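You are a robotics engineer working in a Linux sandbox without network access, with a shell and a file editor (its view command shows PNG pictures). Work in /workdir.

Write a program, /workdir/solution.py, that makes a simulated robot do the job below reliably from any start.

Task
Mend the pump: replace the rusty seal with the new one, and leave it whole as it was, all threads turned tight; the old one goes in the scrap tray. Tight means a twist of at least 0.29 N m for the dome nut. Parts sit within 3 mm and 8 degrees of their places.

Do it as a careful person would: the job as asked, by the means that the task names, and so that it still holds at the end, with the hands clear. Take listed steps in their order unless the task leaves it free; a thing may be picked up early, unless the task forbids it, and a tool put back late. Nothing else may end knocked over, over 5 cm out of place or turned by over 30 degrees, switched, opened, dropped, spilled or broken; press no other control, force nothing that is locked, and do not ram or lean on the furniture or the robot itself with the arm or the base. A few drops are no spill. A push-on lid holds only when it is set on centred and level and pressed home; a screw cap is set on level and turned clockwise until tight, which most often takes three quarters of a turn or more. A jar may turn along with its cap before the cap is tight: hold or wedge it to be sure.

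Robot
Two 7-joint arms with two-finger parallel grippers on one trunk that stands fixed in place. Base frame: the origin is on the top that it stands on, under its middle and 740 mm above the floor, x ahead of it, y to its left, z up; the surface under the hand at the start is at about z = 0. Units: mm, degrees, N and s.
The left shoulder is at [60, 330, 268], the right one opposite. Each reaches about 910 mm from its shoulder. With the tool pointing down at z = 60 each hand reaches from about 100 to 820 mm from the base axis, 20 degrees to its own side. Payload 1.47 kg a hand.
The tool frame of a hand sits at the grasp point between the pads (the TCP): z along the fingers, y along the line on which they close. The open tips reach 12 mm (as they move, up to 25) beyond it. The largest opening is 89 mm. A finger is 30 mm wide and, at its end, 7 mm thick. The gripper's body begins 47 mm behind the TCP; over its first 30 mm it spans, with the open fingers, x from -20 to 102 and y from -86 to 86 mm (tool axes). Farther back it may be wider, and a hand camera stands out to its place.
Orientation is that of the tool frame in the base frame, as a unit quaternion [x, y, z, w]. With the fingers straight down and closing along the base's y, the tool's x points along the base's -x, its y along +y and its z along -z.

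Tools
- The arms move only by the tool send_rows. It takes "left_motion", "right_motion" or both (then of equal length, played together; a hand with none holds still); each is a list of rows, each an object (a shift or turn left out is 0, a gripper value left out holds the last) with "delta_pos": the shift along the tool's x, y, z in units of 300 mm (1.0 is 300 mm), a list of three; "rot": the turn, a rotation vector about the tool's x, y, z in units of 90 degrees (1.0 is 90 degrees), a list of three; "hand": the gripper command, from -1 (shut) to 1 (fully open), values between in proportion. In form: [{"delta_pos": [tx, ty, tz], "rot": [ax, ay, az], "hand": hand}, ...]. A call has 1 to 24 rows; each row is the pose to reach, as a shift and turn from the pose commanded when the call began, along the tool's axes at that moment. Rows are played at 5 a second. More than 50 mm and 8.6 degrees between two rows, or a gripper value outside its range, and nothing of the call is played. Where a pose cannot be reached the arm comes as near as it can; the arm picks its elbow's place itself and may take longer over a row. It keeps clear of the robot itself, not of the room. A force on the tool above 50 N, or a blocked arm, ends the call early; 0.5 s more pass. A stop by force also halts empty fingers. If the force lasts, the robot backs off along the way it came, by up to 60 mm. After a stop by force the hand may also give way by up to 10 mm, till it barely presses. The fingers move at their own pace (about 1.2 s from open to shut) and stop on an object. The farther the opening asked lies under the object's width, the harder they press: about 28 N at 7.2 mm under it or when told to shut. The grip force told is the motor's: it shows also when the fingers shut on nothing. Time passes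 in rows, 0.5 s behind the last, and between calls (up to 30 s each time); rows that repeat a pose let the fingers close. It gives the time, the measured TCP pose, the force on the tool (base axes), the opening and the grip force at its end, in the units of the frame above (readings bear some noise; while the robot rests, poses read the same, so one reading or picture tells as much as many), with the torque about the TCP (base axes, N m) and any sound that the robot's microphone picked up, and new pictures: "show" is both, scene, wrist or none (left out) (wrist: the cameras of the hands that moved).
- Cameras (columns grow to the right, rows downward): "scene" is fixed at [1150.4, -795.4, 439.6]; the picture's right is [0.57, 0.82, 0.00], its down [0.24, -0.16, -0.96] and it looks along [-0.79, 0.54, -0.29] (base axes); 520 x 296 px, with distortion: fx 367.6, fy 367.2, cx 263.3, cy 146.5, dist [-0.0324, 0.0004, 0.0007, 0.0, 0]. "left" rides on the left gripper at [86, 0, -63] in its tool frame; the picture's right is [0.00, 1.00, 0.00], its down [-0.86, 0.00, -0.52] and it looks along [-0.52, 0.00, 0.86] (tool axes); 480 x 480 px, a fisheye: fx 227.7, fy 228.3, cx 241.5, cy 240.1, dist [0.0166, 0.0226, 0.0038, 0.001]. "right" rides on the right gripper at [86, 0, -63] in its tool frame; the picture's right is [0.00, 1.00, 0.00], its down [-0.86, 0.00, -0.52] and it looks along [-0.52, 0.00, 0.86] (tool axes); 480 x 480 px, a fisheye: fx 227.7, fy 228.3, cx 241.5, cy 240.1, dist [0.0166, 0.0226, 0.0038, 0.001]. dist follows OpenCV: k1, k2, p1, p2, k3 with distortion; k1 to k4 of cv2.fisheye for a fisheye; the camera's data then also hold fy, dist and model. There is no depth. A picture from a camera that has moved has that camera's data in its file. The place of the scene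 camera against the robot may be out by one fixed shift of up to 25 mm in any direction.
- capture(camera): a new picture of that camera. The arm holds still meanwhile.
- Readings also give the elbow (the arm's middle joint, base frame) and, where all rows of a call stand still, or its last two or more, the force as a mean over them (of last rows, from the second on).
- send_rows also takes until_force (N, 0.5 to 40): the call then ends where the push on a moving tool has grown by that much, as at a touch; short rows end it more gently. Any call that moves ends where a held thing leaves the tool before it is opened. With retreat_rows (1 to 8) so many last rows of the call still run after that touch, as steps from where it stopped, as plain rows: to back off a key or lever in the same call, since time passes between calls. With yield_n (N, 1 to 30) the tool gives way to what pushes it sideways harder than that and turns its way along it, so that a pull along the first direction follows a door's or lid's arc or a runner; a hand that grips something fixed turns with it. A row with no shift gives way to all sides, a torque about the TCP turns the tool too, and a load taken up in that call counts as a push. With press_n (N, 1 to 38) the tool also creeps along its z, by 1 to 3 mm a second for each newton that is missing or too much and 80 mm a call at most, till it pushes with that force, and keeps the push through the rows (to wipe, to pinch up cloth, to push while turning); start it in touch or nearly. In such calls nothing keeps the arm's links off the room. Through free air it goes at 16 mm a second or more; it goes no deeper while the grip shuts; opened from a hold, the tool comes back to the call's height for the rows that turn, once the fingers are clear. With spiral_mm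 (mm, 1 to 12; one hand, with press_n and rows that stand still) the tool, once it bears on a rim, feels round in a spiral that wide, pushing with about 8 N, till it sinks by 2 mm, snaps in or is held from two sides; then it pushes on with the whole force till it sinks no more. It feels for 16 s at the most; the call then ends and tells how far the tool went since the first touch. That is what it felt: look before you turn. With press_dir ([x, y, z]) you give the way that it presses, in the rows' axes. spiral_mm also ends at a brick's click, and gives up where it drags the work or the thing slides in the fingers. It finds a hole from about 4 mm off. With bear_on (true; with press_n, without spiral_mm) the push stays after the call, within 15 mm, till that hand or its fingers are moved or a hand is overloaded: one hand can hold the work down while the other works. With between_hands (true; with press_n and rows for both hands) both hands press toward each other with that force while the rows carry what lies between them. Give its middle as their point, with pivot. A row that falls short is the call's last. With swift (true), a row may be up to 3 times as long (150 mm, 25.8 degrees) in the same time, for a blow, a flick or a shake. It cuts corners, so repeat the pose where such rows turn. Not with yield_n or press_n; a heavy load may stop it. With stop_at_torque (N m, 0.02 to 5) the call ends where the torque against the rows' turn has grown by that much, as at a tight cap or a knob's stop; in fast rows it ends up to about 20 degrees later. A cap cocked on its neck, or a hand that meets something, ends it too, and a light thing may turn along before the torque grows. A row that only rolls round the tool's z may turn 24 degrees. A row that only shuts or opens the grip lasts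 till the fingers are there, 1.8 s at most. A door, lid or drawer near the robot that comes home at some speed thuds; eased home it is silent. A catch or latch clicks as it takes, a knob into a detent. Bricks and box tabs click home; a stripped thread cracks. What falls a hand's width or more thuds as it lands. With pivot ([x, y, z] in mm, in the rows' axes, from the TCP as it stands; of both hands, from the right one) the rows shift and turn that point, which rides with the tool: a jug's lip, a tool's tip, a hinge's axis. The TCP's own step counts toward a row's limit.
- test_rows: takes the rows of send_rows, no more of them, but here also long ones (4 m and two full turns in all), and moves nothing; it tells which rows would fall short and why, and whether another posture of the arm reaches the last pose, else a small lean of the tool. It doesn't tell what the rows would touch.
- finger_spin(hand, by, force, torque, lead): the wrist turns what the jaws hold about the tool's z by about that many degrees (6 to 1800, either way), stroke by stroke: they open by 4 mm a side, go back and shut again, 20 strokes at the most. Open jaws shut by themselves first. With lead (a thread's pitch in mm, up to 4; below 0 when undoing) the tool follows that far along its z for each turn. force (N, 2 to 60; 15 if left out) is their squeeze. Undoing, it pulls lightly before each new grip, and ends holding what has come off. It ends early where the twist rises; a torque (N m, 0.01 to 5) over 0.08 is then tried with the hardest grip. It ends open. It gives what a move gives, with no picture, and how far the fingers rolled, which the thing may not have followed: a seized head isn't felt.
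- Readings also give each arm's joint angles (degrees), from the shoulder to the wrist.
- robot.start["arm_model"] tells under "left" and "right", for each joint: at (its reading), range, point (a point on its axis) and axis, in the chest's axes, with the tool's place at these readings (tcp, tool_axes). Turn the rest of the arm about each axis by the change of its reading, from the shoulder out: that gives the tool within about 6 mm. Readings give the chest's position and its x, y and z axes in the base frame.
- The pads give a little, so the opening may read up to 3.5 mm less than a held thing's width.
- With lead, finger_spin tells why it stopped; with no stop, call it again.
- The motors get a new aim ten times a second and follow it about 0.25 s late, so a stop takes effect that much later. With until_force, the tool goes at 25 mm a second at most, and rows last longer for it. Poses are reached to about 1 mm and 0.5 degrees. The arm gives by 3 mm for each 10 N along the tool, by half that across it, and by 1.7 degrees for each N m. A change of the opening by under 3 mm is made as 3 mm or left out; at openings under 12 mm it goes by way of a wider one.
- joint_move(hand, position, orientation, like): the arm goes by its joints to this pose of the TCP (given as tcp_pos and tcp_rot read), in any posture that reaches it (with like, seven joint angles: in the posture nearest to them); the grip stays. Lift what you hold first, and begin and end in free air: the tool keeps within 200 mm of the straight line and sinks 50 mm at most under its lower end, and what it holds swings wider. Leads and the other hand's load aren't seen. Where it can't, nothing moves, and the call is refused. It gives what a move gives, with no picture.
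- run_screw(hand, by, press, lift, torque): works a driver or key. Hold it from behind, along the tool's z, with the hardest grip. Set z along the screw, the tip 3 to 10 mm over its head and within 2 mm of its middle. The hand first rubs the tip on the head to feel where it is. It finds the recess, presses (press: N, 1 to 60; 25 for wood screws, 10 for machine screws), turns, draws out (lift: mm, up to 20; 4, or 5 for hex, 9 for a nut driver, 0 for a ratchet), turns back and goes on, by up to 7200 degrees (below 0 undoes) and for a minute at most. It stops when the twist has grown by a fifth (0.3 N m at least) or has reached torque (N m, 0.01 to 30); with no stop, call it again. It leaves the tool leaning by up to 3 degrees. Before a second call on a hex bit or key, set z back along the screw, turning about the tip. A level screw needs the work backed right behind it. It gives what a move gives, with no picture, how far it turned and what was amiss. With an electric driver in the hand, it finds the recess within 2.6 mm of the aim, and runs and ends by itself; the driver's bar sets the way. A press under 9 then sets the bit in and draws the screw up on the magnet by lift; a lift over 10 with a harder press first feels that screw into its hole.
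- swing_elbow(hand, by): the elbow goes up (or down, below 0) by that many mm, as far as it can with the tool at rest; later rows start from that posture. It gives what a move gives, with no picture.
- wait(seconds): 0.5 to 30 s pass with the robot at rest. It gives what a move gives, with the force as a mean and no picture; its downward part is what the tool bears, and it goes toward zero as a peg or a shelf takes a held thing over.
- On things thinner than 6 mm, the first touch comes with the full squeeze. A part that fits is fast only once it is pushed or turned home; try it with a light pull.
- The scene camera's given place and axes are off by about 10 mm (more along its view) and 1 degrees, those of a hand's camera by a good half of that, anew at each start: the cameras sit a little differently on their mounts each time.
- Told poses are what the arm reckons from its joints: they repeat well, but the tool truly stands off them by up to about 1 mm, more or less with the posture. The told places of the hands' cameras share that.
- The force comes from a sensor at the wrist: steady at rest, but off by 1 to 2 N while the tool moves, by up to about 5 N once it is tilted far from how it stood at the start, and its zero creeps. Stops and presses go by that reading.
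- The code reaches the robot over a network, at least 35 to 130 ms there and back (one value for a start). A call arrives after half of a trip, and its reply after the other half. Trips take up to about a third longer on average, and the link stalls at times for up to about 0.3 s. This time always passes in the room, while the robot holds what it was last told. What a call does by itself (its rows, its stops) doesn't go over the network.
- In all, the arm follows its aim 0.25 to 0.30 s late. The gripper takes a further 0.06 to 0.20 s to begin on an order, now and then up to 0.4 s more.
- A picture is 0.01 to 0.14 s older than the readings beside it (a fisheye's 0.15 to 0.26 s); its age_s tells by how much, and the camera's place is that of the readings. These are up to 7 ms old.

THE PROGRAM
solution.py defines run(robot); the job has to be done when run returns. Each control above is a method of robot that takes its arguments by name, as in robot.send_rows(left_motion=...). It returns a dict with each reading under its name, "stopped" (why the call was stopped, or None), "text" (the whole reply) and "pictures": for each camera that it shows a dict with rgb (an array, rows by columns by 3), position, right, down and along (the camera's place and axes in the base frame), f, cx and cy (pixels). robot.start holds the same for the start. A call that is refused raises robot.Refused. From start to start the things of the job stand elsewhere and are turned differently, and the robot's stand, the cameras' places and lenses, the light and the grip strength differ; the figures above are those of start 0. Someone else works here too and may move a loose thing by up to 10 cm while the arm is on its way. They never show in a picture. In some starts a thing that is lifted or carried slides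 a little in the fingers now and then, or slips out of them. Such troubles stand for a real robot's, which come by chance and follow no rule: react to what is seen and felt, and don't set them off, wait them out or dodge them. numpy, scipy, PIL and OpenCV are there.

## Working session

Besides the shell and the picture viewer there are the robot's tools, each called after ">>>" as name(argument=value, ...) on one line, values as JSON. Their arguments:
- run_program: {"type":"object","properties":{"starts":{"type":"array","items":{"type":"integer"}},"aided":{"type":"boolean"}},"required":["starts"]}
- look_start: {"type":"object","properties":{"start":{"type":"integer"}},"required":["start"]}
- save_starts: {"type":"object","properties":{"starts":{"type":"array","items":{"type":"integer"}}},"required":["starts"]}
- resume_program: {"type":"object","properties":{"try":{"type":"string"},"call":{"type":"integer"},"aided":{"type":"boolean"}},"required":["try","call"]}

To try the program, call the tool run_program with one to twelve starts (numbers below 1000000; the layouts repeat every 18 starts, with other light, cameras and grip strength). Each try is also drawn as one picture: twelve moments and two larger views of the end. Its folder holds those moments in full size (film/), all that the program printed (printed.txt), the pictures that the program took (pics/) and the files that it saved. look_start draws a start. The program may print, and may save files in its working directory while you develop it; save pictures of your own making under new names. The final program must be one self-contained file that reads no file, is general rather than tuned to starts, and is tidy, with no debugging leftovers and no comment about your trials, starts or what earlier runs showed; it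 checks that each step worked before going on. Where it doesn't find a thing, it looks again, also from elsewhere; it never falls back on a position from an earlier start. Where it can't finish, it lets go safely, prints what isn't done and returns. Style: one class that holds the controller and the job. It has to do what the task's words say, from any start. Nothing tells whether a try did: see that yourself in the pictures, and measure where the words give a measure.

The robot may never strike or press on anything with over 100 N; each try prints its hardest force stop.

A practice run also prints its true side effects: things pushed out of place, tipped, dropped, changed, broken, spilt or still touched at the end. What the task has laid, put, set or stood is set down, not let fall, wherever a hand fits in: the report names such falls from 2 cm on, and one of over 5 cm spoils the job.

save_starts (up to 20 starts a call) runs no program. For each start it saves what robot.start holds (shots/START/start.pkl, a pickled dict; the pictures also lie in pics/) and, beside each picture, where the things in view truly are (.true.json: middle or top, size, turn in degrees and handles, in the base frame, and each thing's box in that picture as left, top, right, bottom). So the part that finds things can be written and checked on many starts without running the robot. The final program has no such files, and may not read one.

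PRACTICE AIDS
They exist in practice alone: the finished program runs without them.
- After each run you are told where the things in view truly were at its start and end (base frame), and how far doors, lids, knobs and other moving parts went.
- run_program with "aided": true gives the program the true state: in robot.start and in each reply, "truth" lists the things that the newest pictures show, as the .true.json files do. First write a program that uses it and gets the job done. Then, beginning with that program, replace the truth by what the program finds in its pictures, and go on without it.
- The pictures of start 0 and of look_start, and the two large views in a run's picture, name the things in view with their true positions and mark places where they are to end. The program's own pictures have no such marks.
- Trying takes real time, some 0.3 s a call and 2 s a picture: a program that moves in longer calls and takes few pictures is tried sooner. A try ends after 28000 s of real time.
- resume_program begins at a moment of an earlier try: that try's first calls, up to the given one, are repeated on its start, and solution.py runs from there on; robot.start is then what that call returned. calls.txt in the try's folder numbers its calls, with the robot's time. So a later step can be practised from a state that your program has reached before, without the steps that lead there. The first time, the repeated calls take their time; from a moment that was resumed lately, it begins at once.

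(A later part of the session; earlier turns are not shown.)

>>> run_program(starts=[72,74,75,76,77,79,80,81,82,84,85,88])

```text
start 72: the program ran to its end; ended at 1314 s after 598 calls; force stops 0; side effects: none; picture: runs/050_start72/film.png
truly, at the start (base frame, mm): new seal middle [390.0, -75.0, 9.0], turned -23.0 degrees; impeller middle [389.0, -247.0, 133.0], turned 135.0 degrees; dome nut middle [389.0, -247.0, 152.0], turned 135.0 degrees; rusty seal middle [389.0, -247.0, 115.0], turned 135.0 degrees; scrap tray top [537.0, -481.0, 4.0], turned 135.0 degrees; leaflet middle [340.0, -646.0, 133.0], turned 136.0 degrees; coolant pump middle [389.0, -247.0, 76.0], turned 135.0 degrees; spares board middle [198.0, -85.0, 6.0], turned 135.0 degrees; scrap tray middle [537.0, -481.0, 14.0], turned 135.0 degrees
truly, at the end (base frame, mm): new seal middle [389.0, -247.0, 115.0], turned -4.0 degrees; impeller middle [389.0, -247.0, 133.0], turned 135.0 degrees; dome nut middle [389.0, -247.0, 152.0], turned 81.0 degrees; rusty seal middle [538.0, -482.0, 13.0], turned 135.0 degrees; scrap tray top [538.0, -481.0, 4.0], turned 135.0 degrees; scrap tray middle [538.0, -481.0, 14.0], turned 135.0 degrees; leaflet middle [340.0, -646.0, 133.0], turned 136.0 degrees; coolant pump middle [389.0, -247.0, 76.0], turned 135.0 degrees; pump spanner middle [665.0, -340.0, 25.0], turned 166.0 degrees; spanner rest middle [665.0, -340.0, 11.0], turned 166.0 degrees
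The dome nut holds 0.39 N m.
The pump is mended.

start 74: the program ran to its end; ended at 1199 s after 582 calls; force stops 0; side effects: none; picture: runs/050_start74/film.png
truly, at the start (base frame, mm): new seal middle [186.0, -186.0, 21.0], turned 50.0 degrees; impeller middle [389.0, -247.0, 133.0], turned 135.0 degrees; dome nut middle [389.0, -247.0, 152.0], turned 135.0 degrees; rusty seal middle [389.0, -247.0, 115.0], turned 135.0 degrees; scrap tray top [537.0, -481.0, 4.0], turned 135.0 degrees; coolant pump middle [389.0, -247.0, 76.0], turned 135.0 degrees; leaflet middle [300.0, -663.0, 133.0], turned 136.0 degrees; scrap tray middle [537.0, -481.0, 14.0], turned 135.0 degrees; pump spanner middle [575.0, -218.0, 25.0], turned 118.0 degrees; spanner rest middle [575.0, -218.0, 11.0], turned 118.0 degrees
truly, at the end (base frame, mm): new seal middle [389.0, -247.0, 115.0], turned 125.0 degrees; impeller middle [389.0, -247.0, 133.0], turned 132.0 degrees; dome nut middle [389.0, -247.0, 152.0], turned 31.0 degrees; rusty seal middle [538.0, -482.0, 13.0], turned 135.0 degrees; scrap tray top [538.0, -481.0, 4.0], turned 135.0 degrees; scrap tray middle [538.0, -481.0, 14.0], turned 135.0 degrees; coolant pump middle [389.0, -247.0, 76.0], turned 135.0 degrees; leaflet middle [300.0, -663.0, 133.0], turned 136.0 degrees; pump spanner middle [575.0, -218.0, 25.0], turned 118.0 degrees; spanner rest middle [575.0, -218.0, 11.0], turned 118.0 degrees
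The dome nut holds 0.41 N m.
The pump is mended.

start 75: the program ran to its end; ended at 1223 s after 606 calls; force stops 0; side effects: none; picture: runs/050_start75/film.png
truly, at the start (base frame, mm): new seal middle [366.0, 30.0, 21.0], turned -177.0 degrees; impeller middle [389.0, -247.0, 133.0], turned 135.0 degrees; dome nut middle [389.0, -247.0, 152.0], turned 135.0 degrees; scrap tray top [537.0, -481.0, 4.0], turned 135.0 degrees; spares board middle [294.0, -24.0, 6.0], turned 138.0 degrees; leaflet middle [334.0, -604.0, 133.0], turned 123.0 degrees; coolant pump middle [389.0, -247.0, 76.0], turned 135.0 degrees
truly, at the end (base frame, mm): new seal middle [389.0, -247.0, 115.0], turned -166.0 degrees; impeller middle [389.0, -247.0, 133.0], turned 133.0 degrees; dome nut middle [389.0, -247.0, 152.0], turned 91.0 degrees; rusty seal middle [537.0, -480.0, 13.0], turned 135.0 degrees; scrap tray top [538.0, -481.0, 4.0], turned 135.0 degrees; leaflet middle [334.0, -604.0, 133.0], turned 123.0 degrees; scrap tray middle [538.0, -481.0, 14.0], turned 135.0 degrees; pump spanner middle [620.0, -366.0, 25.0], turned 134.0 degrees; coolant pump middle [389.0, -247.0, 76.0], turned 135.0 degrees; spanner rest middle [620.0, -366.0, 11.0], turned 134.0 degrees
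The dome nut holds 0.41 N m.
The pump is mended.

start 76: the program ran to its end; ended at 1228 s after 630 calls; force stops 0; side effects: none; picture: runs/050_start76/film.png
truly, at the start (base frame, mm): new seal middle [274.0, 6.0, 21.0], turned 98.0 degrees; impeller middle [318.0, -177.0, 133.0], turned 135.0 degrees; dome nut middle [318.0, -177.0, 152.0], turned 135.0 degrees; rusty seal middle [318.0, -177.0, 115.0], turned 135.0 degrees; scrap tray top [467.0, -410.0, 4.0], turned 135.0 degrees; coolant pump middle [318.0, -177.0, 76.0], turned 135.0 degrees; spares board middle [223.0, 15.0, 6.0], turned 152.0 degrees; leaflet middle [342.0, -612.0, 133.0], turned 134.0 degrees; pump spanner middle [542.0, -326.0, 25.0], turned 123.0 degrees; spanner rest middle [542.0, -326.0, 11.0], turned 123.0 degrees
truly, at the end (base frame, mm): new seal middle [319.0, -176.0, 115.0], turned 118.0 degrees; impeller middle [318.0, -176.0, 133.0], turned 131.0 degrees; dome nut middle [318.0, -177.0, 152.0], turned 100.0 degrees; rusty seal middle [467.0, -411.0, 13.0], turned 105.0 degrees; scrap tray top [467.0, -410.0, 4.0], turned 135.0 degrees; leaflet middle [342.0, -612.0, 133.0], turned 134.0 degrees; scrap tray middle [467.0, -410.0, 14.0], turned 135.0 degrees; pump spanner middle [542.0, -326.0, 25.0], turned 123.0 degrees; spanner rest middle [542.0, -326.0, 11.0], turned 123.0 degrees
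Setback: stopped in row 8 (right hand): the held thing left the tool; the commanded pose is now the measured one
The dome nut holds 0.40 N m.
The pump is mended.

start 77: the program ran to its end; ended at 1350 s after 646 calls; force stops 0; side effects: none; picture: runs/050_start77/film.png
truly, at the start (base frame, mm): new seal middle [171.0, -171.0, 9.0], turned 151.0 degrees; impeller middle [389.0, -247.0, 133.0], turned 135.0 degrees; dome nut middle [389.0, -247.0, 152.0], turned 135.0 degrees; rusty seal middle [389.0, -247.0, 115.0], turned 135.0 degrees; scrap tray top [537.0, -481.0, 4.0], turned 135.0 degrees; coolant pump middle [389.0, -247.0, 76.0], turned 135.0 degrees; spares board middle [204.0, -60.0, 6.0], turned 104.0 degrees; leaflet middle [361.0, -630.0, 133.0], turned 144.0 degrees
truly, at the end (base frame, mm): new seal middle [389.0, -247.0, 115.0], turned -164.0 degrees; impeller middle [389.0, -247.0, 133.0], turned 133.0 degrees; dome nut middle [389.0, -247.0, 152.0], turned 57.0 degrees; rusty seal middle [538.0, -481.0, 13.0], turned 135.0 degrees; scrap tray top [538.0, -481.0, 4.0], turned 135.0 degrees; leaflet middle [361.0, -630.0, 133.0], turned 144.0 degrees; scrap tray middle [538.0, -481.0, 14.0], turned 135.0 degrees; coolant pump middle [389.0, -247.0, 76.0], turned 135.0 degrees; pump spanner middle [640.0, -322.0, 25.0], turned 170.0 degrees; spanner rest middle [640.0, -322.0, 11.0], turned 170.0 degrees
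Setback: the jaws shut to 0 mm, not on the new seal
The dome nut holds 0.42 N m.
The pump is mended.

start 79: the program ran to its end; ended at 1212 s after 592 calls; force stops 0; side effects: none; picture: runs/050_start79/film.png
truly, at the start (base frame, mm): new seal middle [276.0, -90.0, 15.0], turned -29.0 degrees; impeller middle [389.0, -247.0, 133.0], turned 135.0 degrees; dome nut middle [389.0, -247.0, 152.0], turned 135.0 degrees; rusty seal middle [389.0, -247.0, 115.0], turned 135.0 degrees; scrap tray top [537.0, -481.0, 4.0], turned 135.0 degrees; leaflet middle [434.0, -691.0, 133.0], turned 142.0 degrees; coolant pump middle [389.0, -247.0, 76.0], turned 135.0 degrees; spares board middle [188.0, -63.0, 6.0], turned 146.0 degrees; scrap tray middle [537.0, -481.0, 14.0], turned 135.0 degrees
truly, at the end (base frame, mm): new seal middle [389.0, -247.0, 115.0], turned 7.0 degrees; impeller middle [389.0, -247.0, 133.0], turned 133.0 degrees; dome nut middle [389.0, -247.0, 152.0], turned 33.0 degrees; rusty seal middle [538.0, -481.0, 13.0], turned 136.0 degrees; scrap tray top [538.0, -481.0, 4.0], turned 135.0 degrees; scrap tray middle [538.0, -481.0, 14.0], turned 135.0 degrees; leaflet middle [434.0, -691.0, 133.0], turned 142.0 degrees; pump spanner middle [601.0, -328.0, 25.0], turned 124.0 degrees; coolant pump middle [389.0, -247.0, 76.0], turned 135.0 degrees; spanner rest middle [601.0, -328.0, 11.0], turned 124.0 degrees
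The dome nut holds 0.39 N m.
The pump is mended.

start 80: the program ran to its end; ended at 1258 s after 592 calls; force stops 0; side effects: none; picture: runs/050_start80/film.png
truly, at the start (base frame, mm): new seal middle [303.0, 52.0, 21.0], turned -41.0 degrees; impeller middle [389.0, -247.0, 133.0], turned 135.0 degrees; dome nut middle [389.0, -247.0, 152.0], turned 135.0 degrees; rusty seal middle [389.0, -247.0, 115.0], turned 135.0 degrees; scrap tray top [537.0, -481.0, 4.0], turned 135.0 degrees; coolant pump middle [389.0, -247.0, 76.0], turned 135.0 degrees; leaflet middle [260.0, -650.0, 133.0], turned 128.0 degrees; spares board middle [266.0, 8.0, 6.0], turned 130.0 degrees; scrap tray middle [537.0, -481.0, 14.0], turned 135.0 degrees
truly, at the end (base frame, mm): new seal middle [389.0, -247.0, 115.0], turned -39.0 degrees; impeller middle [389.0, -247.0, 133.0], turned 134.0 degrees; dome nut middle [389.0, -247.0, 152.0], turned 76.0 degrees; rusty seal middle [537.0, -483.0, 13.0], turned 135.0 degrees; scrap tray top [538.0, -481.0, 4.0], turned 135.0 degrees; scrap tray middle [538.0, -481.0, 14.0], turned 135.0 degrees; coolant pump middle [389.0, -247.0, 76.0], turned 135.0 degrees; pump spanner middle [687.0, -367.0, 25.0], turned 121.0 degrees; leaflet middle [260.0, -650.0, 133.0], turned 128.0 degrees; spanner rest middle [688.0, -367.0, 11.0], turned 121.0 degrees
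The dome nut holds 0.40 N m.
The pump is mended.

start 81: the program ran to its end; ended at 1211 s after 598 calls; force stops 0; side effects: none; picture: runs/050_start81/film.png
truly, at the start (base frame, mm): new seal middle [284.0, 77.0, 21.0], turned -75.0 degrees; impeller middle [389.0, -247.0, 133.0], turned 135.0 degrees; dome nut middle [389.0, -247.0, 152.0], turned 135.0 degrees; rusty seal middle [389.0, -247.0, 115.0], turned 135.0 degrees; scrap tray top [537.0, -481.0, 4.0], turned 135.0 degrees; leaflet middle [321.0, -676.0, 133.0], turned 141.0 degrees; spares board middle [260.0, 10.0, 6.0], turned 113.0 degrees; coolant pump middle [389.0, -247.0, 76.0], turned 135.0 degrees; scrap tray middle [537.0, -481.0, 14.0], turned 135.0 degrees
truly, at the end (base frame, mm): new seal middle [389.0, -247.0, 115.0], turned -79.0 degrees; impeller middle [389.0, -247.0, 133.0], turned 134.0 degrees; dome nut middle [389.0, -247.0, 152.0], turned 103.0 degrees; rusty seal middle [539.0, -482.0, 13.0], turned 135.0 degrees; scrap tray top [538.0, -481.0, 4.0], turned 135.0 degrees; scrap tray middle [538.0, -481.0, 14.0], turned 135.0 degrees; coolant pump middle [389.0, -247.0, 76.0], turned 135.0 degrees; pump spanner middle [627.0, -333.0, 25.0], turned 145.0 degrees; leaflet middle [321.0, -676.0, 133.0], turned 141.0 degrees; spanner rest middle [627.0, -333.0, 11.0], turned 145.0 degrees
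The dome nut holds 0.38 N m.
The pump is mended.

start 82: the program ran to its end; ended at 1222 s after 613 calls; force stops 0; side effects: none; picture: runs/050_start82/film.png
truly, at the start (base frame, mm): new seal middle [230.0, -191.0, 9.0], turned -110.0 degrees; impeller middle [389.0, -247.0, 133.0], turned 135.0 degrees; dome nut middle [389.0, -247.0, 152.0], turned 135.0 degrees; rusty seal middle [389.0, -247.0, 115.0], turned 135.0 degrees; scrap tray top [537.0, -481.0, 4.0], turned 135.0 degrees; leaflet middle [294.0, -578.0, 133.0], turned 114.0 degrees; coolant pump middle [389.0, -247.0, 76.0], turned 135.0 degrees
truly, at the end (base frame, mm): new seal middle [389.0, -247.0, 115.0], turned -127.0 degrees; impeller middle [389.0, -247.0, 133.0], turned 135.0 degrees; dome nut middle [389.0, -247.0, 152.0], turned 41.0 degrees; rusty seal middle [538.0, -481.0, 13.0], turned 135.0 degrees; scrap tray top [538.0, -481.0, 4.0], turned 135.0 degrees; leaflet middle [294.0, -578.0, 133.0], turned 114.0 degrees; scrap tray middle [538.0, -481.0, 14.0], turned 135.0 degrees; pump spanner middle [633.0, -375.0, 25.0], turned 125.0 degrees; coolant pump middle [389.0, -247.0, 76.0], turned 135.0 degrees; spanner rest middle [633.0, -375.0, 11.0], turned 125.0 degrees
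The dome nut holds 0.39 N m.
The pump is mended.

start 84: the program ran to its end; ended at 1271 s after 585 calls; force stops 0; side effects: none; picture: runs/050_start84/film.png
truly, at the start (base frame, mm): new seal middle [252.0, -164.0, 15.0], turned -161.0 degrees; impeller middle [389.0, -247.0, 133.0], turned 135.0 degrees; dome nut middle [389.0, -247.0, 152.0], turned 135.0 degrees; rusty seal middle [389.0, -247.0, 115.0], turned 135.0 degrees; scrap tray top [537.0, -481.0, 4.0], turned 135.0 degrees; leaflet middle [333.0, -588.0, 133.0], turned 140.0 degrees; coolant pump middle [389.0, -247.0, 76.0], turned 135.0 degrees
truly, at the end (base frame, mm): new seal middle [389.0, -247.0, 115.0], turned 26.0 degrees; impeller middle [389.0, -247.0, 133.0], turned 135.0 degrees; dome nut middle [389.0, -248.0, 152.0], turned 37.0 degrees; rusty seal middle [539.0, -482.0, 13.0], turned 135.0 degrees; scrap tray top [537.0, -481.0, 4.0], turned 135.0 degrees; leaflet middle [333.0, -588.0, 133.0], turned 140.0 degrees; pump spanner middle [573.0, -349.0, 25.0], turned 145.0 degrees; scrap tray middle [537.0, -481.0, 14.0], turned 135.0 degrees; spanner rest middle [573.0, -349.0, 11.0], turned 145.0 degrees; coolant pump middle [389.0, -248.0, 76.0], turned 135.0 degrees
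The dome nut holds 0.41 N m.
The pump is mended.

start 85: the program ran to its end; ended at 1296 s after 631 calls; force stops 0; side effects: none; picture: runs/050_start85/film.png
truly, at the start (base frame, mm): new seal middle [361.0, -50.0, 9.0], turned -6.0 degrees; impeller middle [354.0, -212.0, 133.0], turned 135.0 degrees; dome nut middle [354.0, -212.0, 152.0], turned 135.0 degrees; rusty seal middle [354.0, -212.0, 115.0], turned 135.0 degrees; scrap tray top [502.0, -445.0, 4.0], turned 135.0 degrees; leaflet middle [308.0, -615.0, 133.0], turned 123.0 degrees; scrap tray middle [502.0, -445.0, 14.0], turned 135.0 degrees; coolant pump middle [354.0, -212.0, 76.0], turned 135.0 degrees
truly, at the end (base frame, mm): new seal middle [354.0, -212.0, 115.0], turned 16.0 degrees; impeller middle [354.0, -212.0, 133.0], turned 132.0 degrees; dome nut middle [354.0, -212.0, 152.0], turned 99.0 degrees; rusty seal middle [503.0, -445.0, 13.0], turned 104.0 degrees; scrap tray top [502.0, -445.0, 4.0], turned 135.0 degrees; scrap tray middle [502.0, -445.0, 14.0], turned 135.0 degrees; leaflet middle [308.0, -615.0, 133.0], turned 123.0 degrees; pump spanner middle [542.0, -316.0, 25.0], turned 122.0 degrees; spanner rest middle [542.0, -316.0, 11.0], turned 122.0 degrees; coolant pump middle [354.0, -212.0, 76.0], turned 135.0 degrees
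The dome nut holds 0.42 N m.
The pump is mended.

start 88: the program ran to its end; ended at 1256 s after 592 calls; force stops 0; side effects: none; picture: runs/050_start88/film.png
truly, at the start (base frame, mm): new seal middle [326.0, -35.0, 9.0], turned -175.0 degrees; impeller middle [389.0, -247.0, 133.0], turned 135.0 degrees; dome nut middle [389.0, -247.0, 152.0], turned 135.0 degrees; rusty seal middle [389.0, -247.0, 115.0], turned 135.0 degrees; scrap tray top [537.0, -481.0, 4.0], turned 135.0 degrees; coolant pump middle [389.0, -247.0, 76.0], turned 135.0 degrees; leaflet middle [320.0, -619.0, 133.0], turned 152.0 degrees; spares board middle [198.0, -85.0, 6.0], turned 135.0 degrees
truly, at the end (base frame, mm): new seal middle [389.0, -247.0, 115.0], turned 174.0 degrees; impeller middle [389.0, -247.0, 133.0], turned 134.0 degrees; dome nut middle [389.0, -247.0, 152.0], turned 43.0 degrees; rusty seal middle [538.0, -482.0, 13.0], turned 135.0 degrees; scrap tray top [538.0, -481.0, 4.0], turned 135.0 degrees; leaflet middle [320.0, -619.0, 133.0], turned 152.0 degrees; scrap tray middle [538.0, -481.0, 14.0], turned 135.0 degrees; coolant pump middle [389.0, -247.0, 76.0], turned 135.0 degrees; pump spanner middle [646.0, -321.0, 25.0], turned 98.0 degrees; spanner rest middle [646.0, -321.0, 11.0], turned 98.0 degrees
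The dome nut holds 0.39 N m.
The pump is mended.
```

View /workdir/runs/050_start76/film.png

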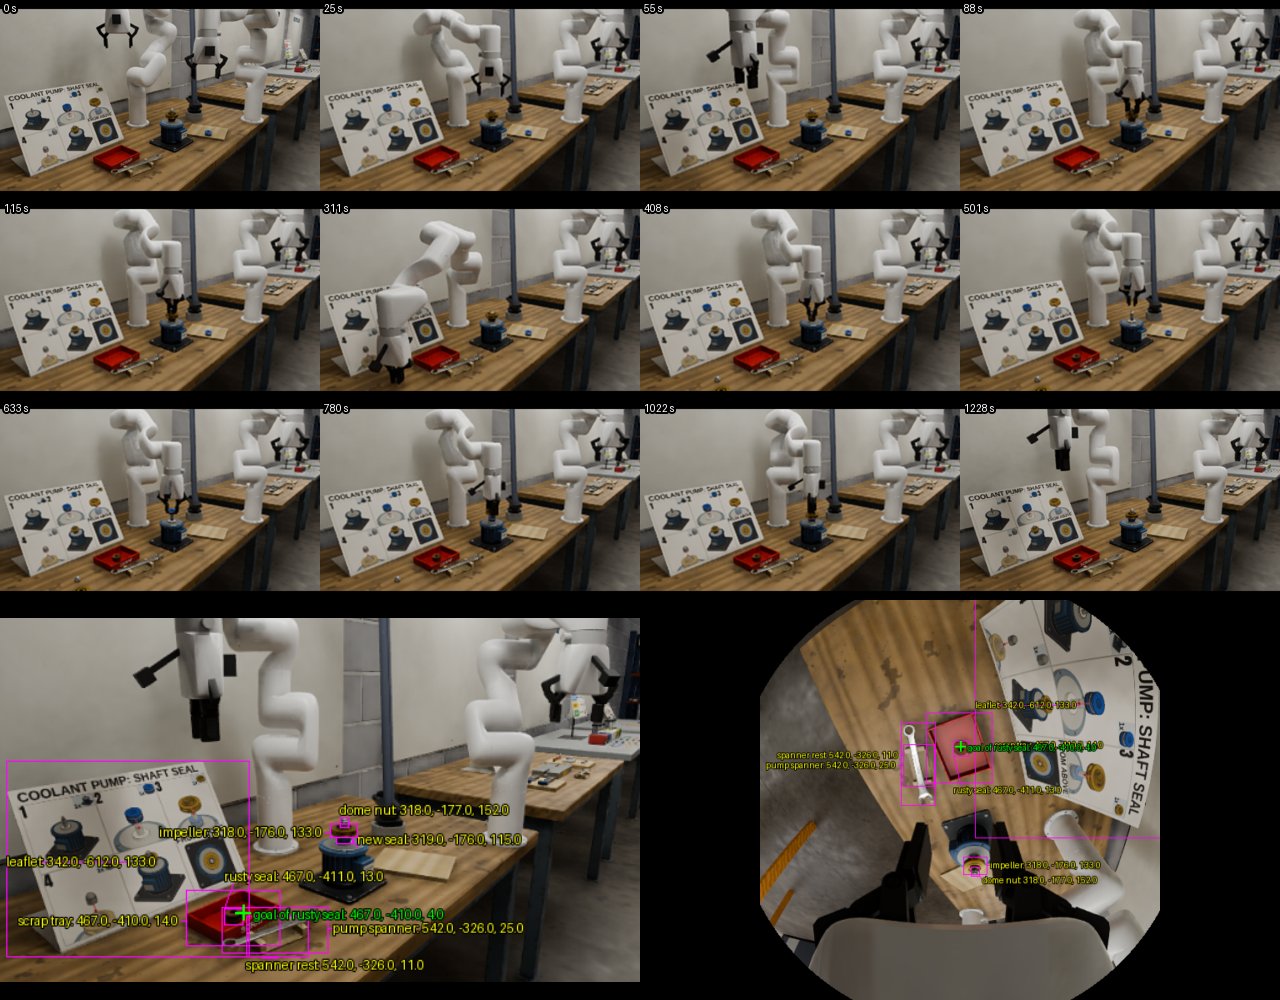

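```bash
cd /workdir && cmp solution.py runs/050_start76/solution.py && echo same; grep -n "^import\|^from\|^class\|print(" solution.py; grep -n -i "trial\|debug\|earlier run\|start [0-9]\|todo" solution.py; cat runs/050_start7{6,7}/printed.txt
```

```text
same
8:from collections import namedtuple
9:from contextlib import suppress
11:import cv2
12:import numpy as np
13:from scipy.optimize import least_squares
14:from scipy.spatial.transform import Rotation
64:class Setback(Exception):
318:class PumpRepair:
1282:        print(f"The dome nut holds {twist:.2f} N m.")
1307:                print(f"Setback: {trouble}")
1323:        print("Not done: " + ", ".join(step[0] for step in steps) if steps else "The pump is mended.")
Setback: stopped in row 8 (right hand): the held thing left the tool; the commanded pose is now the measured one
The dome nut holds 0.40 N m.
The pump is mended.
Setback: the jaws shut to 0 mm, not on the new seal
The dome nut holds 0.42 N m.
The pump is mended.
```

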